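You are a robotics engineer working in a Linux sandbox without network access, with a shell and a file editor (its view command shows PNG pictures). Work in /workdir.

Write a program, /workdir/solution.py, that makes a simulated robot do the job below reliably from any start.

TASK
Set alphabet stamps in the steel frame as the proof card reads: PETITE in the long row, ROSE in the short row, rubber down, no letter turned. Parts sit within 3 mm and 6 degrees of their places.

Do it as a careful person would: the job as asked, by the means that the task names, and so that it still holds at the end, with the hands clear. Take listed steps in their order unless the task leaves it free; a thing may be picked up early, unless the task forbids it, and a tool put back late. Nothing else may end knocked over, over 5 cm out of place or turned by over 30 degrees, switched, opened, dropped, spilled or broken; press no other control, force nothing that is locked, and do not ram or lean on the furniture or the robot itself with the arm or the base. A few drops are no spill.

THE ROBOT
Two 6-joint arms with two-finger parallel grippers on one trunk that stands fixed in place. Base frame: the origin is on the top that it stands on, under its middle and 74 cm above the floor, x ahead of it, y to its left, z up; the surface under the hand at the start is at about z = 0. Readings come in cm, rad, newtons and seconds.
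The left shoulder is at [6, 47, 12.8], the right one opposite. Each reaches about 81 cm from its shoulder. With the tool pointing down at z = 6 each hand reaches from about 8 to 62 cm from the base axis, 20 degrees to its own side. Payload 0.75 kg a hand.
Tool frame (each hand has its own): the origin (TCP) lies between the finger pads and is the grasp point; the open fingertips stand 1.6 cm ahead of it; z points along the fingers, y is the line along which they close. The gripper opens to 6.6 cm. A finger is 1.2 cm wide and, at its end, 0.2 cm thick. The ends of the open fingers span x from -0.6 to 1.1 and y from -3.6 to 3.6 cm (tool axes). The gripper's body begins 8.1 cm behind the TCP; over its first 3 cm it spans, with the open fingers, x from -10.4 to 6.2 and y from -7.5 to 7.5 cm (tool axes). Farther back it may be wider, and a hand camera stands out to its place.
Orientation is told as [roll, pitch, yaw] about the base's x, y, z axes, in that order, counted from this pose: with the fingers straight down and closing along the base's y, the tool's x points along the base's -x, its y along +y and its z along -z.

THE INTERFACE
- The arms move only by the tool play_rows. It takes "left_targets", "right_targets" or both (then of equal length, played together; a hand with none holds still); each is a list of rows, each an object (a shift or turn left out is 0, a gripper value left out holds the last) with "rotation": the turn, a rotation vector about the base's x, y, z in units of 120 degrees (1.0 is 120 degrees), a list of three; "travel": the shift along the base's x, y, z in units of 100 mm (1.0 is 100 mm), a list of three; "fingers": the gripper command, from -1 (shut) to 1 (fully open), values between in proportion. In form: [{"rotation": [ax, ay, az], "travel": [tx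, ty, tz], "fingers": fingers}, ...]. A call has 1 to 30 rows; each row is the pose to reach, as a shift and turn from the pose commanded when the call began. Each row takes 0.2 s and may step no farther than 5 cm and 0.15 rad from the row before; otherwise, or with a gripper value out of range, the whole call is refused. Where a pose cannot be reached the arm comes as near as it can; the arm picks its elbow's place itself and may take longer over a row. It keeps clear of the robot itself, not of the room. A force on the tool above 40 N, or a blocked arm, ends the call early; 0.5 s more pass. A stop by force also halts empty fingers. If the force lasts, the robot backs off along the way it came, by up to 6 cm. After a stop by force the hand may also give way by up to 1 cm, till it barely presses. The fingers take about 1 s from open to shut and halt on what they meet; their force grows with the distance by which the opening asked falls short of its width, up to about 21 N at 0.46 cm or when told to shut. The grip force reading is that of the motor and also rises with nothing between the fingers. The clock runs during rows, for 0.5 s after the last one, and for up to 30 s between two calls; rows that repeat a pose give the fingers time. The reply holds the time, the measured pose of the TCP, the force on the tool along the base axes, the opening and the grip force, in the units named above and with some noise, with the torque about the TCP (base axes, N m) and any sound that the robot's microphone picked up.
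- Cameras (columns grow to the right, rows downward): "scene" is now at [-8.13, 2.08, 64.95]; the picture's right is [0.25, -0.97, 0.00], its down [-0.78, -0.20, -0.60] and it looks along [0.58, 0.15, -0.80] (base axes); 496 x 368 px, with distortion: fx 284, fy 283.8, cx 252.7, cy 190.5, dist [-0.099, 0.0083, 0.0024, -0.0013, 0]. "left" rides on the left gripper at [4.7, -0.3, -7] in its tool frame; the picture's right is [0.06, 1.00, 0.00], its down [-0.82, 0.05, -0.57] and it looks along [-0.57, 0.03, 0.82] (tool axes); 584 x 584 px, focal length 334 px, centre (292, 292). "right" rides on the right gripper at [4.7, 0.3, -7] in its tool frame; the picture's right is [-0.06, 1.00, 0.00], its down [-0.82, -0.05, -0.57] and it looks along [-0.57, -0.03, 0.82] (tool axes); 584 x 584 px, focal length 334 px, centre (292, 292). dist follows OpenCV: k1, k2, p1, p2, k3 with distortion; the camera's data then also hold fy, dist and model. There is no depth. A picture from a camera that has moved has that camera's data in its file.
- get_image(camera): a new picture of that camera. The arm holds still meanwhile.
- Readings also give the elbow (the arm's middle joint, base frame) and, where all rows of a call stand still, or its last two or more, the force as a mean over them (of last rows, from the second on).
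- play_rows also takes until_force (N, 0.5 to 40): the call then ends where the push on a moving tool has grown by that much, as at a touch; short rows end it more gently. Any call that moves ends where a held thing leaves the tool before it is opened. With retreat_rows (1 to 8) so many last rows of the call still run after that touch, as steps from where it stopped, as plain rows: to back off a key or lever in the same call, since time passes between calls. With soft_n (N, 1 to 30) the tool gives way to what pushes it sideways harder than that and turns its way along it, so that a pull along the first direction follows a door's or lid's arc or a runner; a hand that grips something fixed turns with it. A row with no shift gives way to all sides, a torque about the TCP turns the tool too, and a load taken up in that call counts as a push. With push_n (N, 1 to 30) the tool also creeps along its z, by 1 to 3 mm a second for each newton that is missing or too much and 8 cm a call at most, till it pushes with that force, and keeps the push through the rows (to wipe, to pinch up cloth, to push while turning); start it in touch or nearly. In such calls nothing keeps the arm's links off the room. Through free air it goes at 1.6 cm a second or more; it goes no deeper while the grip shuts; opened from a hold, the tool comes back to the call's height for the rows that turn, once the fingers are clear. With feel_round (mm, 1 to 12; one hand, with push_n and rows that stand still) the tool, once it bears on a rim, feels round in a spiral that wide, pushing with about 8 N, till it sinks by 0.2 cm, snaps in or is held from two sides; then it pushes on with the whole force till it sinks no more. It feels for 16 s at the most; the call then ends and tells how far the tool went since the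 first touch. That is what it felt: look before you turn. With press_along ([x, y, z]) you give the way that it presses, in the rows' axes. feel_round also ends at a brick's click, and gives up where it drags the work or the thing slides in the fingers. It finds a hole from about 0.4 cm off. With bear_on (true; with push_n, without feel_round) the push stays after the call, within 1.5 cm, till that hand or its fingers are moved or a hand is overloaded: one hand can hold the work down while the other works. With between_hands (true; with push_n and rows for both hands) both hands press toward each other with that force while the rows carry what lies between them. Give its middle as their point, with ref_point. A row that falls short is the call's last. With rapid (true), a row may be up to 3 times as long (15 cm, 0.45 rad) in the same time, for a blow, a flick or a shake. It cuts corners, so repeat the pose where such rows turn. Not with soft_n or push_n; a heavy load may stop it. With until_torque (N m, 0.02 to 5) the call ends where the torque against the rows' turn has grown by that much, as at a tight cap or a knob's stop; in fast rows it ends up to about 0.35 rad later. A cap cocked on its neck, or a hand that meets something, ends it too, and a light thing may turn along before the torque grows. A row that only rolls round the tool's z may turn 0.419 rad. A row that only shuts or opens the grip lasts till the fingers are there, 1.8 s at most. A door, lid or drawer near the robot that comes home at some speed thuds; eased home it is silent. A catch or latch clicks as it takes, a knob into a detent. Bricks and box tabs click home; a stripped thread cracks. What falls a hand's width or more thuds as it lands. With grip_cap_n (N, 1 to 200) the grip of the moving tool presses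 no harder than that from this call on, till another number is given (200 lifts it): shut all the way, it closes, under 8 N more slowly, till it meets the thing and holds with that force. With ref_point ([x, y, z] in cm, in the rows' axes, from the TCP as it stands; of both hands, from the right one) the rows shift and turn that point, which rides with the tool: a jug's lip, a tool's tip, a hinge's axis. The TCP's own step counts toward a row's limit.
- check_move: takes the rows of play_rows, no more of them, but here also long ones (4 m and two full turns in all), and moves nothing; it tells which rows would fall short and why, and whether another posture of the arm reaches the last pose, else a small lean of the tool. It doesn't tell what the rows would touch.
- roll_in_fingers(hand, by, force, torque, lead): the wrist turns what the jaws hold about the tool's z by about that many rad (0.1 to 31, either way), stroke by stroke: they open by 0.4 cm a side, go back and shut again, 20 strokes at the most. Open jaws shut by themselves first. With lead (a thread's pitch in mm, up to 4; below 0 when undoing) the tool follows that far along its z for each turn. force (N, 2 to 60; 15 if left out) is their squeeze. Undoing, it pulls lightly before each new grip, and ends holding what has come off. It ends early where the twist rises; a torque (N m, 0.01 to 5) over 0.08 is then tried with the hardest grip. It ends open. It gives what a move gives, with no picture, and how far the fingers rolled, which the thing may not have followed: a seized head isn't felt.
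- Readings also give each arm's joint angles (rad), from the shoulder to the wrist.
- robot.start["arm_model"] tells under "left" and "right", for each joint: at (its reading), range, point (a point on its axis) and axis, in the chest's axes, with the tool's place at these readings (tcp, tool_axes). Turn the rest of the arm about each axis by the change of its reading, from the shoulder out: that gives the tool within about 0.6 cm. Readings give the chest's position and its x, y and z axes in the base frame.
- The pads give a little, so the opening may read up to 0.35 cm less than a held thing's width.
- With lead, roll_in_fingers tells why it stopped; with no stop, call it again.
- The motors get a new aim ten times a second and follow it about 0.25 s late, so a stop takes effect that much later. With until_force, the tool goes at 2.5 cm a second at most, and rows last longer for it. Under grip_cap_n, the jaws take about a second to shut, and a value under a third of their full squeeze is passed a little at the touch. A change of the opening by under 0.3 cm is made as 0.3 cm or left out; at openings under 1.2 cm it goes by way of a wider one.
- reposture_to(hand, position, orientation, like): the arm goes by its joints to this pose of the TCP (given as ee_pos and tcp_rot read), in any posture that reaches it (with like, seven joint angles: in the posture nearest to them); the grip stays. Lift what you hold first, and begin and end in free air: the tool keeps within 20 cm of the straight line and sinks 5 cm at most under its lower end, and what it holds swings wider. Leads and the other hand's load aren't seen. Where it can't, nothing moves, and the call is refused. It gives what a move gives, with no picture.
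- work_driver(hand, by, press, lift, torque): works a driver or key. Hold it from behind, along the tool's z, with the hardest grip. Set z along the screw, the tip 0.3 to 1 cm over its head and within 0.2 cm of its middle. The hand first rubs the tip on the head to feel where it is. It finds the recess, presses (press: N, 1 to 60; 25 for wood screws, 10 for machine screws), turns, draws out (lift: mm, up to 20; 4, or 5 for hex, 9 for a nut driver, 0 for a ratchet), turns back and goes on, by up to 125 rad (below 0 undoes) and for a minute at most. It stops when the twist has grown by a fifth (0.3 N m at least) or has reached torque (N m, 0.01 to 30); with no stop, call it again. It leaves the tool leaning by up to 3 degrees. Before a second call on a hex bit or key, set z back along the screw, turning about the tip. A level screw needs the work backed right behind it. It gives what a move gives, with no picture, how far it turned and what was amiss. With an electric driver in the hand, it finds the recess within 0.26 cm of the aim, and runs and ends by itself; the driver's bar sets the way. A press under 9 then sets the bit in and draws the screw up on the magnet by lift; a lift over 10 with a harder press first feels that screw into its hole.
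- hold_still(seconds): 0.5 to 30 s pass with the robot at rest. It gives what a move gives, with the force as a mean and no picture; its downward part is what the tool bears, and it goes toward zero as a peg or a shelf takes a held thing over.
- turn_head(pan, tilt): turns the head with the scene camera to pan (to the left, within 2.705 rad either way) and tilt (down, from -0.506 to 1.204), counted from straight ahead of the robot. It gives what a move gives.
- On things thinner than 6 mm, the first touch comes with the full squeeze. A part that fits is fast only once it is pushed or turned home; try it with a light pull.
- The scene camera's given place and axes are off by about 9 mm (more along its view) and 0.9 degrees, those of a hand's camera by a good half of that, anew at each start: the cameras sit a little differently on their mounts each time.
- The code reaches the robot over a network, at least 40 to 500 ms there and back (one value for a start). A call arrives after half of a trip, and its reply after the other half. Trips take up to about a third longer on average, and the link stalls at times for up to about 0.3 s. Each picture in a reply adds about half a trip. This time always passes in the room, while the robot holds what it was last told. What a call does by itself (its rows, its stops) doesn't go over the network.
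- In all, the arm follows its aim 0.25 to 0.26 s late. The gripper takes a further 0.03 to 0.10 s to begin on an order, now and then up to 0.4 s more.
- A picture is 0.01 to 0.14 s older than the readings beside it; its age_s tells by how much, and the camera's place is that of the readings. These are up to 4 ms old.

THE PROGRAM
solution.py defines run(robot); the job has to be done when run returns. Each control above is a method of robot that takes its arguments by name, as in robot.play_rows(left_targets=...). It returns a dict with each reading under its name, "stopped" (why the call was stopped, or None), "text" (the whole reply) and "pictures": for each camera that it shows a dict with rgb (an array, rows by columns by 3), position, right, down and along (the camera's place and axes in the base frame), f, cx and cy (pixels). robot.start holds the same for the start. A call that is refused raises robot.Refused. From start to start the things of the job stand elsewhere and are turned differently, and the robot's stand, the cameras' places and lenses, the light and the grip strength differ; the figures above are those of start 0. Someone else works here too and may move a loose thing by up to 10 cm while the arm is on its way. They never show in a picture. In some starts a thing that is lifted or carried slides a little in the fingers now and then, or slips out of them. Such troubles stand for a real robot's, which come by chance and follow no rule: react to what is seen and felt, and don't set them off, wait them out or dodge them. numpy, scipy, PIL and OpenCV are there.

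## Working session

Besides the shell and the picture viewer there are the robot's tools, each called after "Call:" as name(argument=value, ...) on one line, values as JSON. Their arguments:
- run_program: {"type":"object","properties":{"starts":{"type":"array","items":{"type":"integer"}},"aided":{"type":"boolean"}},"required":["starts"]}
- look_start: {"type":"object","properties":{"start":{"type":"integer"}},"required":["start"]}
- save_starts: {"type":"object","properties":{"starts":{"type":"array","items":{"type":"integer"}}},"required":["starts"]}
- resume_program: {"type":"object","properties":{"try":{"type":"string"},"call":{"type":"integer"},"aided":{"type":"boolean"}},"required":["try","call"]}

Start 0 reads:
clock: 0.0
left_ee_pos: [32.64, 13.58, 24.49]
left_tcp_rot: [0.018, 0.014, -0.005]
left_force: [-0.2, 0.2, 0.6]
left_moment: [0.02, -0.04, 0.03]
left_finger_gap: 6.6
left_gripper_force: 0.1
left_joint angles: [0.897, 0.26, 0.0, 1.169, 0.002, 1.733, 0.892]
left_elbow: [14.38, 36.52, 40.3]
right_ee_pos: [33.18, -11.77, 24.72]
right_tcp_rot: [-0.016, 0.014, 0.009]
right_force: [-0.4, -0.1, -1.2]
right_moment: [0.0, -0.05, 0.0]
right_finger_gap: 6.6
right_gripper_force: 0.0
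right_joint angles: [0.913, 0.333, 0.0, 1.054, 0.002, 1.777, 0.902]
right_elbow: [15.4, -34.79, 39.19]
chest position: [-0.01, 0.01, 12.81]
chest axes: [[1.0, 0.0, 0.0], [0.0, 1.0, 0.0], [0.0, 0.0, 1.0]]
head pan, tilt: [0.258, 0.93]
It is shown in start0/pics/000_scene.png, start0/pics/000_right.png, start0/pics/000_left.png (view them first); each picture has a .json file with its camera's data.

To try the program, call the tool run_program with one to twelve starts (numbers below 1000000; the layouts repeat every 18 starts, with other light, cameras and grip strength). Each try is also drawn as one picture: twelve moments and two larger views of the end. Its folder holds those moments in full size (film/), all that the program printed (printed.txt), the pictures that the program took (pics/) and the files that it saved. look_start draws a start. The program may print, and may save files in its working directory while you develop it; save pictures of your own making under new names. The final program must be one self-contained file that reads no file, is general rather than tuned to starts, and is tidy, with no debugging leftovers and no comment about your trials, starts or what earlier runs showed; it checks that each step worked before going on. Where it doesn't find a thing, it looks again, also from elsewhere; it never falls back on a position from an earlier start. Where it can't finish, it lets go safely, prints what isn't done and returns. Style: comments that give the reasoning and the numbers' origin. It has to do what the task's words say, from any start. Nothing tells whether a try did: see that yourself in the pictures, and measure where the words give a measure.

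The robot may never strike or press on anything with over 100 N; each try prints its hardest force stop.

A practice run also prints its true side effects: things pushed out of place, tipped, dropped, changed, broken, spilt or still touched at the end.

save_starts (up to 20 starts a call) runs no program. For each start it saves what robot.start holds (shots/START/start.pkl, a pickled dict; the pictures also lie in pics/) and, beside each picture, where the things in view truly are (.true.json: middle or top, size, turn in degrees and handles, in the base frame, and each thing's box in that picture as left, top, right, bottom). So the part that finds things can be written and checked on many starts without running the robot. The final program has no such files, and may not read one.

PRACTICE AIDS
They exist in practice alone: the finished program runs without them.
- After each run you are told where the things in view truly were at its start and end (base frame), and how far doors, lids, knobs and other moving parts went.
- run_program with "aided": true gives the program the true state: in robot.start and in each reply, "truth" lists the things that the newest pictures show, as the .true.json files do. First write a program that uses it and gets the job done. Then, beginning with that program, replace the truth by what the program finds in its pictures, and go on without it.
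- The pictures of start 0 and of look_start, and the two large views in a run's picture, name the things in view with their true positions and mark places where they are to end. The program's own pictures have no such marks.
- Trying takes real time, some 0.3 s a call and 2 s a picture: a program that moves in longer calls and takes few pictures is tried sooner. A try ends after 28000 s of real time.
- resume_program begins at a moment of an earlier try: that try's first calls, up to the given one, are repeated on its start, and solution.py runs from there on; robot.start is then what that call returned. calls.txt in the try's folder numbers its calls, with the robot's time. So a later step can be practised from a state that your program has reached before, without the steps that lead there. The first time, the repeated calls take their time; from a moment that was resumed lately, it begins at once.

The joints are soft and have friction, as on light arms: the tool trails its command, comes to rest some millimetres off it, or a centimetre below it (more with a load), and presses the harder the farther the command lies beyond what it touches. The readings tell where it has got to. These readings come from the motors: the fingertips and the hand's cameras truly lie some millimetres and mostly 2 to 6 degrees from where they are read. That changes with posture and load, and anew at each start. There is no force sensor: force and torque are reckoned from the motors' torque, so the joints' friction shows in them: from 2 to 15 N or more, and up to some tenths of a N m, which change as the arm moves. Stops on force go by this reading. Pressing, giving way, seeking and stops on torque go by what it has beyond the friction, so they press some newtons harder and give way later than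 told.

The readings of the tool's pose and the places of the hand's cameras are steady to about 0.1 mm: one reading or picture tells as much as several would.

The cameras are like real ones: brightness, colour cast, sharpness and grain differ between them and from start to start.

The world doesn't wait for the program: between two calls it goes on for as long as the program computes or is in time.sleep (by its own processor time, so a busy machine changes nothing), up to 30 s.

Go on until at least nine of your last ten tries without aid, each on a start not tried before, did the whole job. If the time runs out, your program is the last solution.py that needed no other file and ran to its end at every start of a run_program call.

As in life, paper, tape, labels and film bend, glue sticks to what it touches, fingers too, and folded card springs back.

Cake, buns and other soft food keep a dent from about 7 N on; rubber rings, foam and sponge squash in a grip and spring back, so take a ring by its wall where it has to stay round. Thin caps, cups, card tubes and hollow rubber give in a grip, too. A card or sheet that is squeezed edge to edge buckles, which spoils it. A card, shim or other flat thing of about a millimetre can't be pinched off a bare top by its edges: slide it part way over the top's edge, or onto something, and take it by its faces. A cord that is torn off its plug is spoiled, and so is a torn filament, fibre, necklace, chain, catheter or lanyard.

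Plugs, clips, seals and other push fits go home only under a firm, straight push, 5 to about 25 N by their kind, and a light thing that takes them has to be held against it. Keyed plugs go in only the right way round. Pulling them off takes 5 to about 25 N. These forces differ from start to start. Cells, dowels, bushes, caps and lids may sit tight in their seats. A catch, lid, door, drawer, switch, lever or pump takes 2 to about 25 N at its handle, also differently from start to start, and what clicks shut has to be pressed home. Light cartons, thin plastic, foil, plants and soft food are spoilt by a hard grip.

```bash
cd /workdir; ls -laR . | head -50; nproc; free -g; python3 -V; cat start0/pics/*.json
```

```text
.:
total 16
drwxr-xr-x  4 agent agent 4096 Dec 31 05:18 .
drwxr-xr-x 22 root  root  4096 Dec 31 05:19 ..
drwxr-xr-x  2 agent agent 4096 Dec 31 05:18 pics
drwxr-xr-x  3 agent agent 4096 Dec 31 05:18 start0

./pics:
total 8
drwxr-xr-x 2 agent agent 4096 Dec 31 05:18 .
drwxr-xr-x 4 agent agent 4096 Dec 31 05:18 ..

./start0:
total 12
drwxr-xr-x 3 agent agent 4096 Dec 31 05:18 .
drwxr-xr-x 4 agent agent 4096 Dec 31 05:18 ..
drwxr-xr-x 2 agent agent 4096 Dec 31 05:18 pics

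./start0/pics:
total 1216
drwxr-xr-x 2 agent agent   4096 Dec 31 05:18 .
drwxr-xr-x 3 agent agent   4096 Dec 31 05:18 ..
-rw-r--r-- 1 agent agent    195 Jan  1  1970 000_left.json
-rw-r--r-- 1 agent agent 449211 Jan  1  1970 000_left.png
-rw-r--r-- 1 agent agent    197 Jan  1  1970 000_right.json
-rw-r--r-- 1 agent agent 447768 Jan  1  1970 000_right.png
-rw-r--r-- 1 agent agent    271 Jan  1  1970 000_scene.json
-rw-r--r-- 1 agent agent 320717 Jan  1  1970 000_scene.png
2
               total        used        free      shared  buff/cache   available
Mem:               3           0           3           0           0           3
Swap:              0           0           0
Python 3.13.15
{"position": [27.99, 13.27, 31.53], "right": [-0.0536, 0.9984, 0.0184], "down": [0.8255, 0.0339, 0.5634], "along": [0.5619, 0.0454, -0.8259], "f": 334.1, "cx": 292.0, "cy": 292.0, "age_s": 0.072}{"position": [28.52, -11.51, 31.85], "right": [0.0507, 0.9986, -0.0166], "down": [0.8256, -0.0325, 0.5633], "along": [0.562, -0.0422, -0.8261], "f": 334.1, "cx": 292.0, "cy": 292.0, "age_s": 0.087}{"position": [-8.13, 2.08, 64.95], "right": [0.2548, -0.967, 0.0], "down": [-0.7753, -0.2043, -0.5976], "along": [0.5779, 0.1523, -0.8018], "f": 284.0, "cx": 252.7, "cy": 190.5, "fy": 283.8, "dist": [-0.099, 0.0083, 0.0024, -0.0013, 0], "model": "radial", "age_s": 0.084}
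```

View /workdir/start0/pics/000_scene.png

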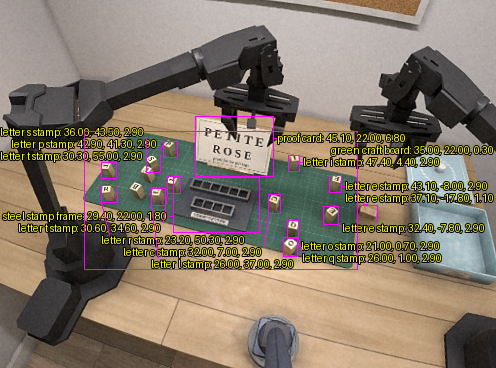

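View /workdir/start0/pics/000_right.png

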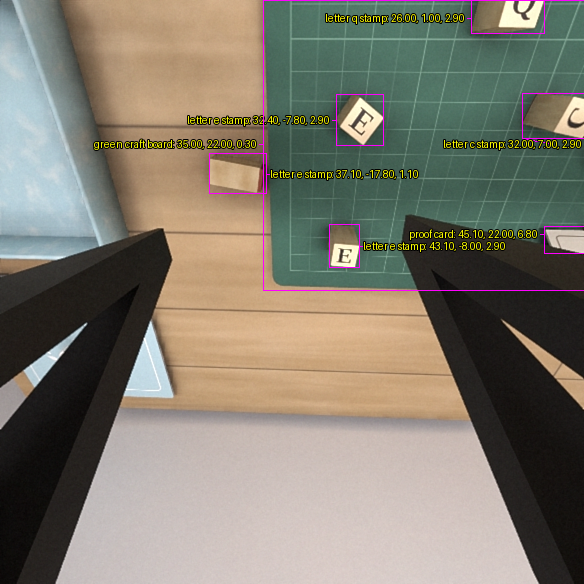

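View /workdir/start0/pics/000_left.png

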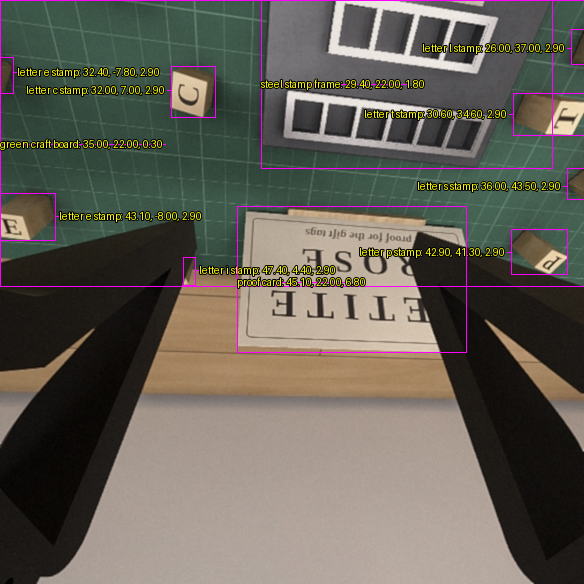

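Call:
save_starts(starts=[0,1,2,3,4,5,6,7,8,9,10,11,12,13,14,15,16,17])

```text
shots/0: start.pkl, pics/000_scene.true.json, pics/000_right.true.json, pics/000_left.true.json
shots/1: start.pkl, pics/000_scene.true.json, pics/000_right.true.json, pics/000_left.true.json
shots/2: start.pkl, pics/000_scene.true.json, pics/000_right.true.json, pics/000_left.true.json
shots/3: start.pkl, pics/000_scene.true.json, pics/000_right.true.json, pics/000_left.true.json
shots/4: start.pkl, pics/000_scene.true.json, pics/000_right.true.json, pics/000_left.true.json
shots/5: start.pkl, pics/000_scene.true.json, pics/000_right.true.json, pics/000_left.true.json
shots/6: start.pkl, pics/000_scene.true.json, pics/000_right.true.json, pics/000_left.true.json
shots/7: start.pkl, pics/000_scene.true.json, pics/000_right.true.json, pics/000_left.true.json
shots/8: start.pkl, pics/000_scene.true.json, pics/000_right.true.json, pics/000_left.true.json
shots/9: start.pkl, pics/000_scene.true.json, pics/000_right.true.json, pics/000_left.true.json
shots/10: start.pkl, pics/000_scene.true.json, pics/000_right.true.json, pics/000_left.true.json
shots/11: start.pkl, pics/000_scene.true.json, pics/000_right.true.json, pics/000_left.true.json
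shots/12: start.pkl, pics/000_scene.true.json, pics/000_right.true.json, pics/000_left.true.json
shots/13: start.pkl, pics/000_scene.true.json, pics/000_right.true.json, pics/000_left.true.json
shots/14: start.pkl, pics/000_scene.true.json, pics/000_right.true.json, pics/000_left.true.json
shots/15: start.pkl, pics/000_scene.true.json, pics/000_right.true.json, pics/000_left.true.json
shots/16: start.pkl, pics/000_scene.true.json, pics/000_right.true.json, pics/000_left.true.json
shots/17: start.pkl, pics/000_scene.true.json, pics/000_right.true.json, pics/000_left.true.json
```

Call:
look_start(start=1)

```text
clock: 0.0
left_ee_pos: [39.58, 46.84, 27.48]
left_tcp_rot: [0.002, 0.019, -0.002]
left_force: [-0.3, 0.1, 0.2]
left_moment: [0.0, 0.0, -0.02]
left_finger_gap: 6.6
left_gripper_force: 0.1
left_joint angles: [0.007, -0.054, 0.0, 1.478, -0.002, 1.737, 0.003]
left_elbow: [10.3, 46.98, 43.11]
right_ee_pos: [26.64, -39.22, 28.2]
right_tcp_rot: [-0.005, 0.014, 0.002]
right_force: [-0.1, -0.5, -0.3]
right_moment: [0.01, 0.03, -0.02]
right_finger_gap: 6.6
right_gripper_force: 0.1
right_joint angles: [0.36, -0.431, 0.0, 1.813, 0.002, 1.775, 0.358]
right_elbow: [-0.6, -49.5, 42.62]
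chest position: [-0.01, -0.01, 12.79]
chest axes: [[1.0, 0.0004, 0.0], [-0.0004, 1.0, 0.0], [0.0, 0.0, 1.0]]
head pan, tilt: [-0.096, 0.908]
pictures: runs/002_start1/pics/000_scene.png, runs/002_start1/pics/000_right.png, runs/002_start1/pics/000_left.png
```

```bash
cd /workdir; cat shots/0/pics/000_scene.true.json | python3 -m json.tool | head -150; python3 -c "
import pickle
d=pickle.load(open('shots/0/start.pkl','rb'))
for k,v in d.items():
    if k!='pictures': print(k,':',v)
for k,v in d['pictures'].items(): print(k,{a:(b if a!='rgb' else b.shape) for a,b in v.items()})
"; pip list 2>/dev/null; fc-list | head -30
```

```text
{
    "time_s": 0.0,
    "things": [
        {
            "name": "steel stamp frame",
            "centre": [
                29.4,
                22.0,
                1.8
            ],
            "size": [
                20.0,
                12.8,
                2.4
            ],
            "yaw": -90.0,
            "tilt": 0,
            "foot_top_z": [
                0.6,
                3.0
            ],
            "box": [
                173,
                177,
                259,
                232
            ]
        },
        {
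            "name": "letter p stamp",
            "centre": [
                42.9,
                41.3,
                2.9
            ],
            "size": [
                2.2,
                2.2,
                4.6
            ],
            "yaw": -107.0,
            "tilt": 0,
            "foot_top_z": [
                0.6,
                5.2
            ],
            "box": [
                163,
                141,
                177,
                157
            ]
        },
        {
            "name": "letter e stamp",
            "centre": [
                43.1,
                -8.0,
                2.9
            ],
            "size": [
                2.2,
                2.2,
                4.6
            ],
            "yaw": 86.0,
            "tilt": 0,
            "foot_top_z": [
                0.6,
                5.2
            ],
            "box": [
                329,
                175,
                341,
                192
            ]
        },
        {
            "name": "letter t stamp",
            "centre": [
                30.3,
                55.0,
                2.9
            ],
            "size": [
                2.2,
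                2.2,
                4.6
            ],
            "yaw": -168.0,
            "tilt": 0,
            "foot_top_z": [
                0.6,
                5.2
            ],
            "box": [
                101,
                162,
                116,
                178
            ]
        },
        {
            "name": "letter i stamp",
            "centre": [
                47.4,
                4.4,
                2.9
            ],
            "size": [
                2.2,
                2.2,
                4.6
            ],
            "yaw": -68.0,
            "tilt": 0,
            "foot_top_z": [
                0.6,
                5.2
            ],
            "box": [
                288,
                155,
                299,
                171
            ]
        },
        {
            "name": "letter t stamp",
            "centre": [
                30.6,
                34.6,
                2.9
            ],
            "size": [
                2.2,
                2.2,
                4.6
            ],
            "yaw": -176.0,
            "tilt": 0,
            "foot_top_z": [
                0.6,
                5.2
            ],
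            "box": [
                167,
                176,
                180,
stopped : None
text : clock: 0.0
left_ee_pos: [32.64, 13.58, 24.49]
left_tcp_rot: [0.018, 0.014, -0.005]
left_force: [-0.2, 0.2, 0.6]
left_moment: [0.02, -0.04, 0.03]
left_finger_gap: 6.6
left_gripper_force: 0.1
left_joint angles: [0.897, 0.26, 0.0, 1.169, 0.002, 1.733, 0.892]
left_elbow: [14.38, 36.52, 40.3]
right_ee_pos: [33.18, -11.77, 24.72]
right_tcp_rot: [-0.016, 0.014, 0.009]
right_force: [-0.4, -0.1, -1.2]
right_moment: [0.0, -0.05, 0.0]
right_finger_gap: 6.6
right_gripper_force: 0.0
right_joint angles: [0.913, 0.333, 0.0, 1.054, 0.002, 1.777, 0.902]
right_elbow: [15.4, -34.79, 39.19]
chest position: [-0.01, 0.01, 12.81]
chest axes: [[1.0, 0.0, 0.0], [0.0, 1.0, 0.0], [0.0, 0.0, 1.0]]
head pan, tilt: [0.258, 0.93]
clock : 0.0
left_ee_pos : [32.64, 13.58, 24.49]
left_tcp_rot : [0.018, 0.014, -0.005]
left_force : [-0.2, 0.2, 0.6]
left_moment : [0.02, -0.04, 0.03]
left_finger_gap : 6.6
left_gripper_force : 0.1
left_joint angles : [0.897, 0.26, 0.0, 1.169, 0.002, 1.733, 0.892]
left_elbow : [14.38, 36.52, 40.3]
right_ee_pos : [33.18, -11.77, 24.72]
right_tcp_rot : [-0.016, 0.014, 0.009]
right_force : [-0.4, -0.1, -1.2]
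right_moment : [0.0, -0.05, 0.0]
right_finger_gap : 6.6
right_gripper_force : 0.0
right_joint angles : [0.913, 0.333, 0.0, 1.054, 0.002, 1.777, 0.902]
right_elbow : [15.4, -34.79, 39.19]
chest position : [-0.01, 0.01, 12.81]
chest axes : [[1.0, 0.0, 0.0], [0.0, 1.0, 0.0], [0.0, 0.0, 1.0]]
head pan, tilt : [0.258, 0.93]
arm_model : {'left': {'at': [0.89762, 0.26075, 0.0, 1.16972, 0.0014, 1.73381, 0.89134], 'range': [[-3.05433, 3.05433], [-1.81514, 1.22173], [0.0, 0.0], [0.03491, 3.10669], [-3.05433, 3.05433], [-1.8326, 2.19911], [-3.05433, 3.05433]], 'point': [[6.0, 47.0, -4.8], [6.0, 47.0, 0.0], [6.0, 47.0, 0.0], [14.41, 36.45, 27.45], [26.76, 20.97, 30.25], [32.93, 13.23, 31.65], [32.77, 13.41, 21.17]], 'axis': [[0.0, 0.0, -1.0], [0.7818, 0.6235, 0.0], [0.0, 0.0, 0.0], [0.7818, 0.6235, 0.0], [-0.6174, 0.7741, -0.1398], [0.7819, 0.6234, -0.0013], [0.0152, -0.017, 0.9997]], 'slides': [False, False, False, False, False, False, False], 'tcp': [32.64, 13.57, 11.68], 'tool_axes': [[-0.9999, 0.0056, 0.0145], [0.0058, 0.9998, 0.0169], [-0.0144, 0.017, -0.9998]]}, 'right': {'at': [0.91298, 0.33301, 0.0, 1.05418, 0.00209, 1.7764, 0.90303], 'range': [[-3.05433, 3.05433], [-1.81514, 1.22173], [0.0, 0.0], [0.03491, 3.10669], [-3.05433, 3.05433], [-1.8326, 2.19911], [-3.05433, 3.05433]], 'point': [[6.0, -47.0, -4.8], [6.0, -47.0, 0.0], [6.0, -47.0, 0.0], [15.44, -34.79, 26.41], [27.46, -19.23, 30.06], [33.47, -11.45, 31.89], [33.31, -11.62, 21.41]], 'axis': [[0.0, 0.0, 1.0], [-0.7913, 0.6115, 0.0], [0.0, 0.0, 0.0], [-0.7913, 0.6115, 0.0], [0.6012, 0.778, 0.1826], [-0.7915, 0.6112, 0.002], [-0.015, -0.0161, -0.9998]], 'slides': [False, False, False, False, False, False, False], 'tcp': [33.18, -11.77, 11.92], 'tool_axes': [[-0.9999, -0.0093, 0.0144], [-0.0095, 0.9998, -0.016], [-0.0142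, -0.0161, -0.9998]]}}
scene {'position': array([-8.13,  2.08, 64.95]), 'right': array([ 0.2548, -0.967 ,  0.    ]), 'down': array([-0.7753, -0.2043, -0.5976]), 'along': array([ 0.5779,  0.1523, -0.8018]), 'f': 284.0, 'cx': 252.7, 'cy': 190.5, 'fy': 283.8, 'dist': array([-0.099 ,  0.0083,  0.0024, -0.0013,  0.    ]), 'model': 'radial', 'age_s': 0.084, 'rgb': (368, 496, 3)}
right {'position': array([ 28.52, -11.51,  31.85]), 'right': array([ 0.0507,  0.9986, -0.0166]), 'down': array([ 0.8256, -0.0325,  0.5633]), 'along': array([ 0.562 , -0.0422, -0.8261]), 'f': 334.1, 'cx': 292.0, 'cy': 292.0, 'age_s': 0.087, 'rgb': (584, 584, 3)}
left {'position': array([27.99, 13.27, 31.53]), 'right': array([-0.0536,  0.9984,  0.0184]), 'down': array([0.8255, 0.0339, 0.5634]), 'along': array([ 0.5619,  0.0454, -0.8259]), 'f': 334.1, 'cx': 292.0, 'cy': 292.0, 'age_s': 0.072, 'rgb': (584, 584, 3)}bash: fc-list: command not found
```

View /workdir/runs/002_start1/pics/000_scene.png

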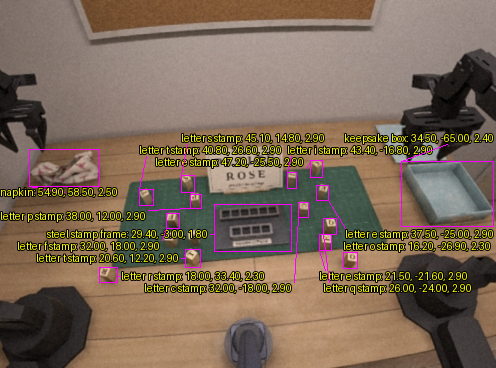

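```bash
cd /workdir; sed -i "s/t\['size'\],t\['yaw'\],t\['tilt'\],ex)/t.get('size'),t.get('yaw'),t.get('tilt'),ex)/" tab.py; python3 tab.py
```

```text
== 0 [32.64, 13.58, 24.49] [33.18, -11.77, 24.72] [0.258, 0.93] [-8.13  2.08 64.95] 284.0 334.1 (584, 584, 3)
   green craft board [35.0, 22.0, 0.3] [74.0, 29.0, 0.6] -90.0 0 {}
   proof card [45.1, 22.0, 6.8] [22.0, 7.8, 12.4] -90.0 0 {}
   steel stamp frame [29.4, 22.0, 1.8] [20.0, 12.8, 2.4] -90.0 0 {}
   c(32,7,2.9)y170 e(32,-8,2.9)y56 e(37,-18,1.1)y84 TILT90 [2.2, 2.2, 4.6] e(43,-8,2.9)y86 i(47,4,2.9)y-68 l(26,37,2.9)y7 o(21,1,2.9)y151 p(43,41,2.9)y-107 q(26,1,2.9)y89 r(23,50,2.9)y-65 s(36,44,2.9)y-122 t(30,55,2.9)y-168 t(31,35,2.9)y-176
== 1 [39.58, 46.84, 27.48] [26.64, -39.22, 28.2] [-0.096, 0.908] [-7.74 -0.8  65.14] 270.2 334.1 (584, 584, 3)
   keepsake box [34.5, -65.0, 2.4] [20.0, 20.0, 4.8] -90.0 0 {}
   napkin [54.9, 58.5, 2.5] None None None {'corners': [[52.9, 67.5, 4.3], [52.0, 45.8, 1.5], [61.9, 49.4, 4.8], [57.1, 68.8, 1.0]], 'top_z': 6.9, 'own_corners': [[57.9, 67.7, 0.2], [52.7, 61.9, 1.0], [56.8, 46.8, 0.0], [61.9, 49.4, 4.8]], 'lies_open': 0.18}
   steel stamp frame [29.4, -3.0, 1.8] [20.0, 12.8, 2.4] -90.0 0 {}
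   c(32,-18,2.9)y170 e(22,-22,2.9)y-9 e(38,-25,2.9)y64 e(47,-26,2.9)y123 f(32,18,2.9)y84 i(43,-17,2.9)y165 o(16,-27,2.3)y73 p(38,12,2.9)y90 q(26,-24,2.9)y89 r(18,33,2.3)y77 s(45,15,2.9)y-51 t(21,12,2.9)y-37 t(41,27,2.9)y28
== 2 [31.85, 15.22, 21.63] [32.83, -12.62, 21.58] [0.251, 1.016] [-8.69  1.88 64.28] 287.3 334.1 (584, 584, 3)
   green craft board [35.0, 17.4, 0.3] [74.0, 29.0, 0.6] -91.0 0 {}
   proof card [45.1, 17.2, 6.8] [22.0, 7.8, 12.4] -91.0 0 {}
   steel stamp frame [29.4, 17.4, 1.8] [20.0, 12.8, 2.4] -91.0 0 {}
   c(32,2,2.9)y169 e(38,-16,2.9)y157 e(40,-5,2.9)y66 e(44,-13,2.9)y-3 i(45,-3,2.9)y41 l(26,32,2.9)y6 o(13,-8,2.3)y-18 p(48,31,2.9)y-83 q(26,-4,2.9)y88 r(22,45,2.9)y18 s(38,38,2.9)y-91 t(34,54,2.9)y93 t(43,44,2.9)y87
== 3 [33.47, 11.03, 21.49] [32.7, -12.95, 21.61] [0.426, 1.063] [-9.46  2.96 63.94] 282.6 334.1 (584, 584, 3)
   green craft board [35.0, 12.0, 0.3] [74.0, 29.0, 0.6] -90.0 0 {}
   proof card [45.1, 12.0, 6.8] [22.0, 7.8, 12.4] -90.0 0 {}
   steel stamp frame [29.4, 12.0, 1.8] [20.0, 12.8, 2.4] -90.0 0 {}
   c(32,-3,2.9)y170 e(18,22,1.1)y-64 TILT90 [2.2, 2.2, 4.6] e(31,-15,2.9)y114 e(42,-11,2.9)y-47 i(44,-5,2.9)y-108 l(26,27,2.9)y7 o(17,-16,1.1)y74 TILT90 [2.2, 2.2, 4.6] p(36,31,2.9)y-62 q(26,-9,2.9)y89 r(23,44,2.9)y-100 s(44,28,2.9)y84 t(43,42,2.9)y-114 t(47,37,2.9)y-162
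== 4 [40.43, 30.87, 24.02] [27.88, -7.03, 27.18] [0.332, 0.981] [-8.63  2.53 64.55] 245.7 334.1 (584, 584, 3)
   green craft board [35.0, 22.0, 0.3] [74.0, 29.0, 0.6] -90.0 0 {}
   proof card [45.1, 22.0, 6.8] [22.0, 7.8, 12.4] -90.0 0 {}
   steel stamp frame [29.4, 22.0, 1.8] [20.0, 12.8, 2.4] -90.0 0 {}
   e(27,7,2.9)y-146 e(33,-13,2.9)y125 e(40,-2,2.9)y-137 f(32,43,2.9)y84 i(46,8,2.9)y39 l(26,37,2.9)y7 o(24,-9,2.9)y89 p(40,42,2.9)y43 q(26,1,2.9)y89 r(28,55,2.9)y168 s(47,39,2.9)y140 t(42,57,2.9)y-145 t(47,45,2.9)y-167
== 5 [34.71, 6.02, 21.46] [39.93, -26.02, 21.61] [0.372, 0.916] [-8.33  3.   65.07] 271.7 334.1 (584, 584, 3)
   green craft board [34.1, 13.5, 0.3] [74.0, 29.0, 0.6] -89.0 0 {}
   proof card [44.2, 13.7, 6.8] [22.0, 7.8, 12.4] -89.0 0 {}
   steel stamp frame [28.6, 13.4, 1.8] [20.0, 12.8, 2.4] -89.0 0 {}
   c(31,-2,2.9)y171 e(34,-22,2.9)y37 e(35,-15,2.9)y57 e(39,-19,2.9)y12 i(44,-4,2.9)y158 l(25,28,2.9)y8 o(16,-15,1.1)y159 TILT90 [2.2, 2.2, 4.6] p(39,28,2.9)y-119 q(26,-8,2.9)y90 r(26,49,2.9)y-42 s(37,20,2.9)y9 t(31,44,2.9)y-82 t(46,44,2.9)y-25
== 6 [35.73, 21.71, 21.63] [27.52, -8.48, 27.35] [0.349, 0.96] [-8.54  2.71 64.71] 285.4 334.1 (584, 584, 3)
   green craft board [33.9, 22.8, 0.3] [74.0, 29.0, 0.6] -91.0 0 {}
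   proof card [44.0, 22.7, 6.8] [22.0, 7.8, 12.4] -91.0 0 {}
   steel stamp frame [28.3, 22.8, 1.8] [20.0, 12.8, 2.4] -91.0 0 {}
   c(31,8,2.9)y169 e(20,2,2.9)y17 e(32,-16,2.3)y-5 e(34,-7,2.9)y116 i(41,9,2.9)y-147 l(25,38,2.9)y7 o(22,-13,2.9)y107 p(37,4,2.9)y132 q(25,2,2.9)y89 r(20,47,2.9)y-135 s(44,42,2.9)y121 t(37,64,1.1)y179 TILT90 [2.2, 2.2, 4.6] t(46,48,2.9)y17
== 7 [32.86, 12.88, 21.57] [36.91, -19.32, 21.6] [0.354, 1.091] [-9.47  2.42 63.74] 306.4 334.1 (584, 584, 3)
   green craft board [35.0, 17.0, 0.3] [74.0, 29.0, 0.6] -90.0 0 {}
   proof card [45.1, 17.0, 6.8] [22.0, 7.8, 12.4] -90.0 0 {}
   steel stamp frame [29.4, 17.0, 1.8] [20.0, 12.8, 2.4] -90.0 0 {}
   c(32,2,2.9)y170 e(32,-12,2.9)y124 e(34,-8,2.9)y-180 e(46,-7,2.9)y133 i(39,-0,2.9)y15 l(26,32,2.9)y7 o(16,-8,2.3)y-132 p(36,39,2.9)y176 q(26,-4,2.9)y89 r(28,49,2.9)y118 s(47,36,2.9)y-126 t(18,36,1.1)y115 TILT90 [2.2, 2.2, 4.6] t(36,43,2.9)y91
== 8 [34.97, 4.19, 21.41] [30.54, -28.64, 29.79] [-0.014, 0.878] [-7.5  -0.12 65.39] 280.1 334.1 (584, 584, 3)
   green craft board [35.0, 7.0, 0.3] [74.0, 29.0, 0.6] -90.0 0 {}
   proof card [45.1, 7.0, 6.8] [22.0, 7.8, 12.4] -90.0 0 {}
   steel stamp frame [29.4, 7.0, 1.8] [20.0, 12.8, 2.4] -90.0 0 {}
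   c(32,-8,2.9)y170 e(27,-7,2.9)y-170 e(34,-18,2.9)y-101 e(37,-28,2.9)y-63 i(41,-14,2.9)y28 l(26,22,2.9)y7 o(15,-22,2.3)y-169 p(37,21,2.9)y14 q(26,-14,2.9)y89 r(27,39,2.9)y95 s(46,28,2.9)y16 t(32,35,2.9)y-109 t(45,37,2.9)y-136
== 9 [34.52, 7.17, 24.23] [33.76, -24.58, 21.77] [0.328, 1.028] [-8.95  2.4  64.19] 291.2 334.1 (584, 584, 3)
   green craft board [35.0, 7.0, 0.3] [74.0, 29.0, 0.6] -90.0 0 {}
   proof card [45.1, 7.0, 6.8] [22.0, 7.8, 12.4] -90.0 0 {}
   steel stamp frame [29.4, 7.0, 1.8] [20.0, 12.8, 2.4] -90.0 0 {}
   c(32,-8,2.9)y170 e(21,20,2.9)y46 e(31,-18,2.9)y82 e(45,-17,2.9)y-140 i(45,-11,2.9)y137 l(26,22,2.9)y7 o(8,-16,2.3)y41 p(47,24,2.9)y75 q(26,-14,2.9)y89 r(25,38,2.9)y-155 s(41,24,2.9)y95 t(41,37,2.9)y-116 t(46,32,2.9)y81
== 10 [38.85, 62.35, 20.3] [28.04, -21.5, 29.59] [0.054, 0.972] [-8.15  0.42 64.62] 263.8 334.1 (584, 584, 3)
   napkin [54.9, 68.5, 2.5] None None None {'corners': [[52.9, 77.5, 4.3], [51.9, 55.8, 1.5], [61.9, 59.4, 4.8], [57.1, 78.8, 1.0]], 'top_z': 6.9, 'own_corners': [[57.9, 77.7, 0.2], [52.7, 71.9, 1.0], [56.8, 56.8, 0.0], [61.9, 59.4, 4.8]], 'lies_open': 0.18}
   steel stamp frame [29.4, 7.0, 1.8] [20.0, 12.8, 2.4] -90.0 0 {}
   b(26,28,2.9)y81 c(32,-8,2.9)y170 e(16,-11,1.1)y-125 TILT90 [2.2, 2.2, 4.6] e(34,-22,2.9)y-135 e(43,-20,2.9)y47 f(32,28,2.9)y84 i(41,-13,2.9)y52 o(8,-14,2.3)y74 p(39,22,2.9)y90 q(26,-14,2.9)y89 r(15,31,2.3)y169 s(43,28,2.9)y-20 t(31,36,2.9)y148 t(32,40,2.9)y-40
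== 11 [34.62, 6.61, 23.83] [35.74, -21.46, 21.66] [0.356, 0.955] [-8.52  2.78 64.76] 289.1 334.1 (584, 584, 3)
   green craft board [35.0, 17.0, 0.3] [74.0, 29.0, 0.6] -90.0 0 {}
   keepsake box [34.5, -45.0, 2.4] [20.0, 20.0, 4.8] -90.0 0 {}
   proof card [45.1, 17.0, 6.8] [22.0, 7.8, 12.4] -90.0 0 {}
   steel stamp frame [29.4, 17.0, 1.8] [20.0, 12.8, 2.4] -90.0 0 {}
   c(32,2,2.9)y170 e(33,-16,2.9)y115 e(37,-20,2.9)y-179 e(42,-12,2.9)y-75 i(39,-2,2.9)y76 l(26,32,2.9)y7 o(17,-11,1.1)y108 TILT90 [2.2, 2.2, 4.6] p(41,31,2.9)y-159 q(26,-4,2.9)y89 r(24,51,2.9)y-28 s(45,38,2.9)y27 t(30,51,2.9)y-169
== 12 [33.83, 10.0, 21.52] [30.63, -17.58, 24.49] [0.155, 0.906] [-7.79  1.29 65.16] 249.6 334.1 (584, 584, 3)
   green craft board [35.0, 17.0, 0.3] [74.0, 29.0, 0.6] -90.0 0 {}
   proof card [45.1, 17.0, 6.8] [22.0, 7.8, 12.4] -90.0 0 {}
   steel stamp frame [29.4, 17.0, 1.8] [20.0, 12.8, 2.4] -90.0 0 {}
   c(32,2,2.9)y170 e(37,-17,2.9)y-8 e(43,-16,2.9)y-79 e(44,-12,2.9)y13 i(36,-4,2.9)y96 l(26,32,2.9)y7 o(21,-6,2.9)y109 p(38,32,2.9)y90 q(26,-4,2.9)y89 r(18,39,1.1)y-76 TILT90 [2.2, 2.2, 4.6] s(44,39,2.9)y-30 t(36,48,2.9)y24 t(41,46,2.9)y107
== 13 [38.82, 62.36, 20.62] [27.12, -22.77, 30.85] [0.059, 0.967] [-8.12  0.47 64.66] 246.7 334.1 (584, 584, 3)
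   napkin [54.9, 68.5, 2.5] None None None {'corners': [[52.9, 77.5, 4.3], [51.9, 55.8, 1.5], [61.9, 59.4, 4.8], [57.1, 78.8, 1.0]], 'top_z': 6.9, 'own_corners': [[57.9, 77.7, 0.2], [52.7, 71.9, 1.0], [56.8, 56.8, 0.0], [61.9, 59.4, 4.8]], 'lies_open': 0.18}
   steel stamp frame [28.5, 4.3, 1.8] [20.0, 12.8, 2.4] -4.0 0 {}
   b(26,28,2.9)y81 c(32,-8,2.9)y170 e(31,-12,2.9)y-90 e(38,-15,2.9)y99 e(47,-25,2.9)y80 f(32,28,2.9)y84 i(44,-9,2.9)y-116 o(25,-26,2.9)y8 p(46,27,2.9)y-1 q(26,-14,2.9)y89 r(14,31,2.3)y27 s(43,25,2.9)y78 t(31,42,2.9)y7 t(45,32,2.9)y57
== 14 [31.41, 16.26, 26.24] [32.34, -13.9, 21.6] [0.401, 0.897] [-8.3   3.27 65.23] 269.2 334.1 (584, 584, 3)
   green craft board [35.0, 17.0, 0.3] [74.0, 29.0, 0.6] -90.0 0 {}
   proof card [45.1, 17.0, 6.8] [22.0, 7.8, 12.4] -90.0 0 {}
   steel stamp frame [29.4, 17.0, 1.8] [20.0, 12.8, 2.4] -90.0 0 {}
   c(32,2,2.9)y170 e(21,-1,2.9)y172 e(38,-12,2.9)y-16 e(46,-6,2.9)y-112 i(40,-2,2.9)y85 l(26,32,2.9)y7 o(17,-9,1.1)y73 TILT90 [2.2, 2.2, 4.6] p(40,36,2.9)y-72 q(26,-4,2.9)y89 r(21,44,2.9)y-128 s(46,34,2.9)y41 t(31,48,2.9)y153 t(46,43,2.9)y-26
== 15 [33.67, 10.37, 21.52] [36.2, -20.71, 21.62] [0.3, 1.086] [-9.31  2.07 63.77] 306.2 334.1 (584, 584, 3)
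   green craft board [35.0, 12.0, 0.3] [74.0, 29.0, 0.6] -90.0 0 {}
   proof card [45.1, 12.0, 6.8] [22.0, 7.8, 12.4] -90.0 0 {}
   steel stamp frame [29.4, 12.0, 1.8] [20.0, 12.8, 2.4] -90.0 0 {}
   c(32,-3,2.9)y170 e(26,-2,2.9)y-20 e(38,-22,2.9)y-20 e(46,-19,2.9)y96 i(40,-2,2.9)y2 l(26,27,2.9)y7 o(17,-15,1.1)y108 TILT90 [2.2, 2.2, 4.6] p(46,34,2.9)y156 q(26,-9,2.9)y89 r(24,42,2.9)y-28 s(40,31,2.9)y16 t(29,48,2.9)y-32 t(40,46,2.9)y-124
== 16 [28.14, 6.59, 26.45] [36.28, -20.64, 21.7] [0.236, 1.152] [-9.72  1.5  63.33] 275.9 334.1 (584, 584, 3)
   green craft board [35.0, 7.0, 0.3] [74.0, 29.0, 0.6] -90.0 0 {}
   proof card [45.1, 7.0, 6.8] [22.0, 7.8, 12.4] -90.0 0 {}
   steel stamp frame [29.4, 7.0, 1.8] [20.0, 12.8, 2.4] -90.0 0 {}
   c(32,-8,2.9)y170 e(34,20,2.9)y126 e(34,-26,2.9)y40 e(44,-22,2.9)y-69 i(37,-11,2.9)y35 l(26,22,2.9)y7 o(23,-22,2.9)y36 p(40,24,2.9)y107 q(26,-14,2.9)y89 r(17,37,2.3)y59 s(38,28,2.9)y-90 t(17,23,1.1)y93 TILT90 [2.2, 2.2, 4.6] t(43,32,2.9)y-123
== 17 [32.9, 12.72, 21.53] [32.82, -12.62, 21.58] [0.26, 0.834] [-7.54  2.25 65.76] 263.6 334.1 (584, 584, 3)
   green craft board [35.0, 17.0, 0.3] [74.0, 29.0, 0.6] -90.0 0 {}
   proof card [45.1, 17.0, 6.8] [22.0, 7.8, 12.4] -90.0 0 {}
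   steel stamp frame [29.4, 17.0, 1.8] [20.0, 12.8, 2.4] -90.0 0 {}
   c(32,2,2.9)y170 e(22,-4,2.9)y-149 e(32,-2,2.9)y-28 e(35,-16,2.9)y9 i(45,2,2.9)y-176 l(26,32,2.9)y7 o(22,-12,2.9)y-138 p(40,32,2.9)y-62 q(26,-4,2.9)y89 r(24,52,2.9)y29 s(36,38,2.9)y-11 t(39,52,2.9)y-39 t(41,47,2.9)y76
```

```bash
cd /workdir; mkdir -p v; cat > mont.py <<'E'
import pickle,numpy as np,cv2
for k in range(3):
    ims=[]
    for s in range(6*k,6*k+6):
        d=pickle.load(open(f'shots/{s}/start.pkl','rb'))
        im=d['pictures']['scene']['rgb'][:,:,::-1].copy()
        im=cv2.resize(im[60:330],None,fx=1.8,fy=1.8,interpolation=cv2.INTER_CUBIC)
        cv2.putText(im,str(s),(10,30),0,1,(0,0,255),2)
        ims.append(im)
    cv2.imwrite(f'v/scenes{k}.png',np.vstack([np.hstack(ims[i:i+2]) for i in (0,2,4)]))
E
python3 mont.py
```

```text
(no output)
```

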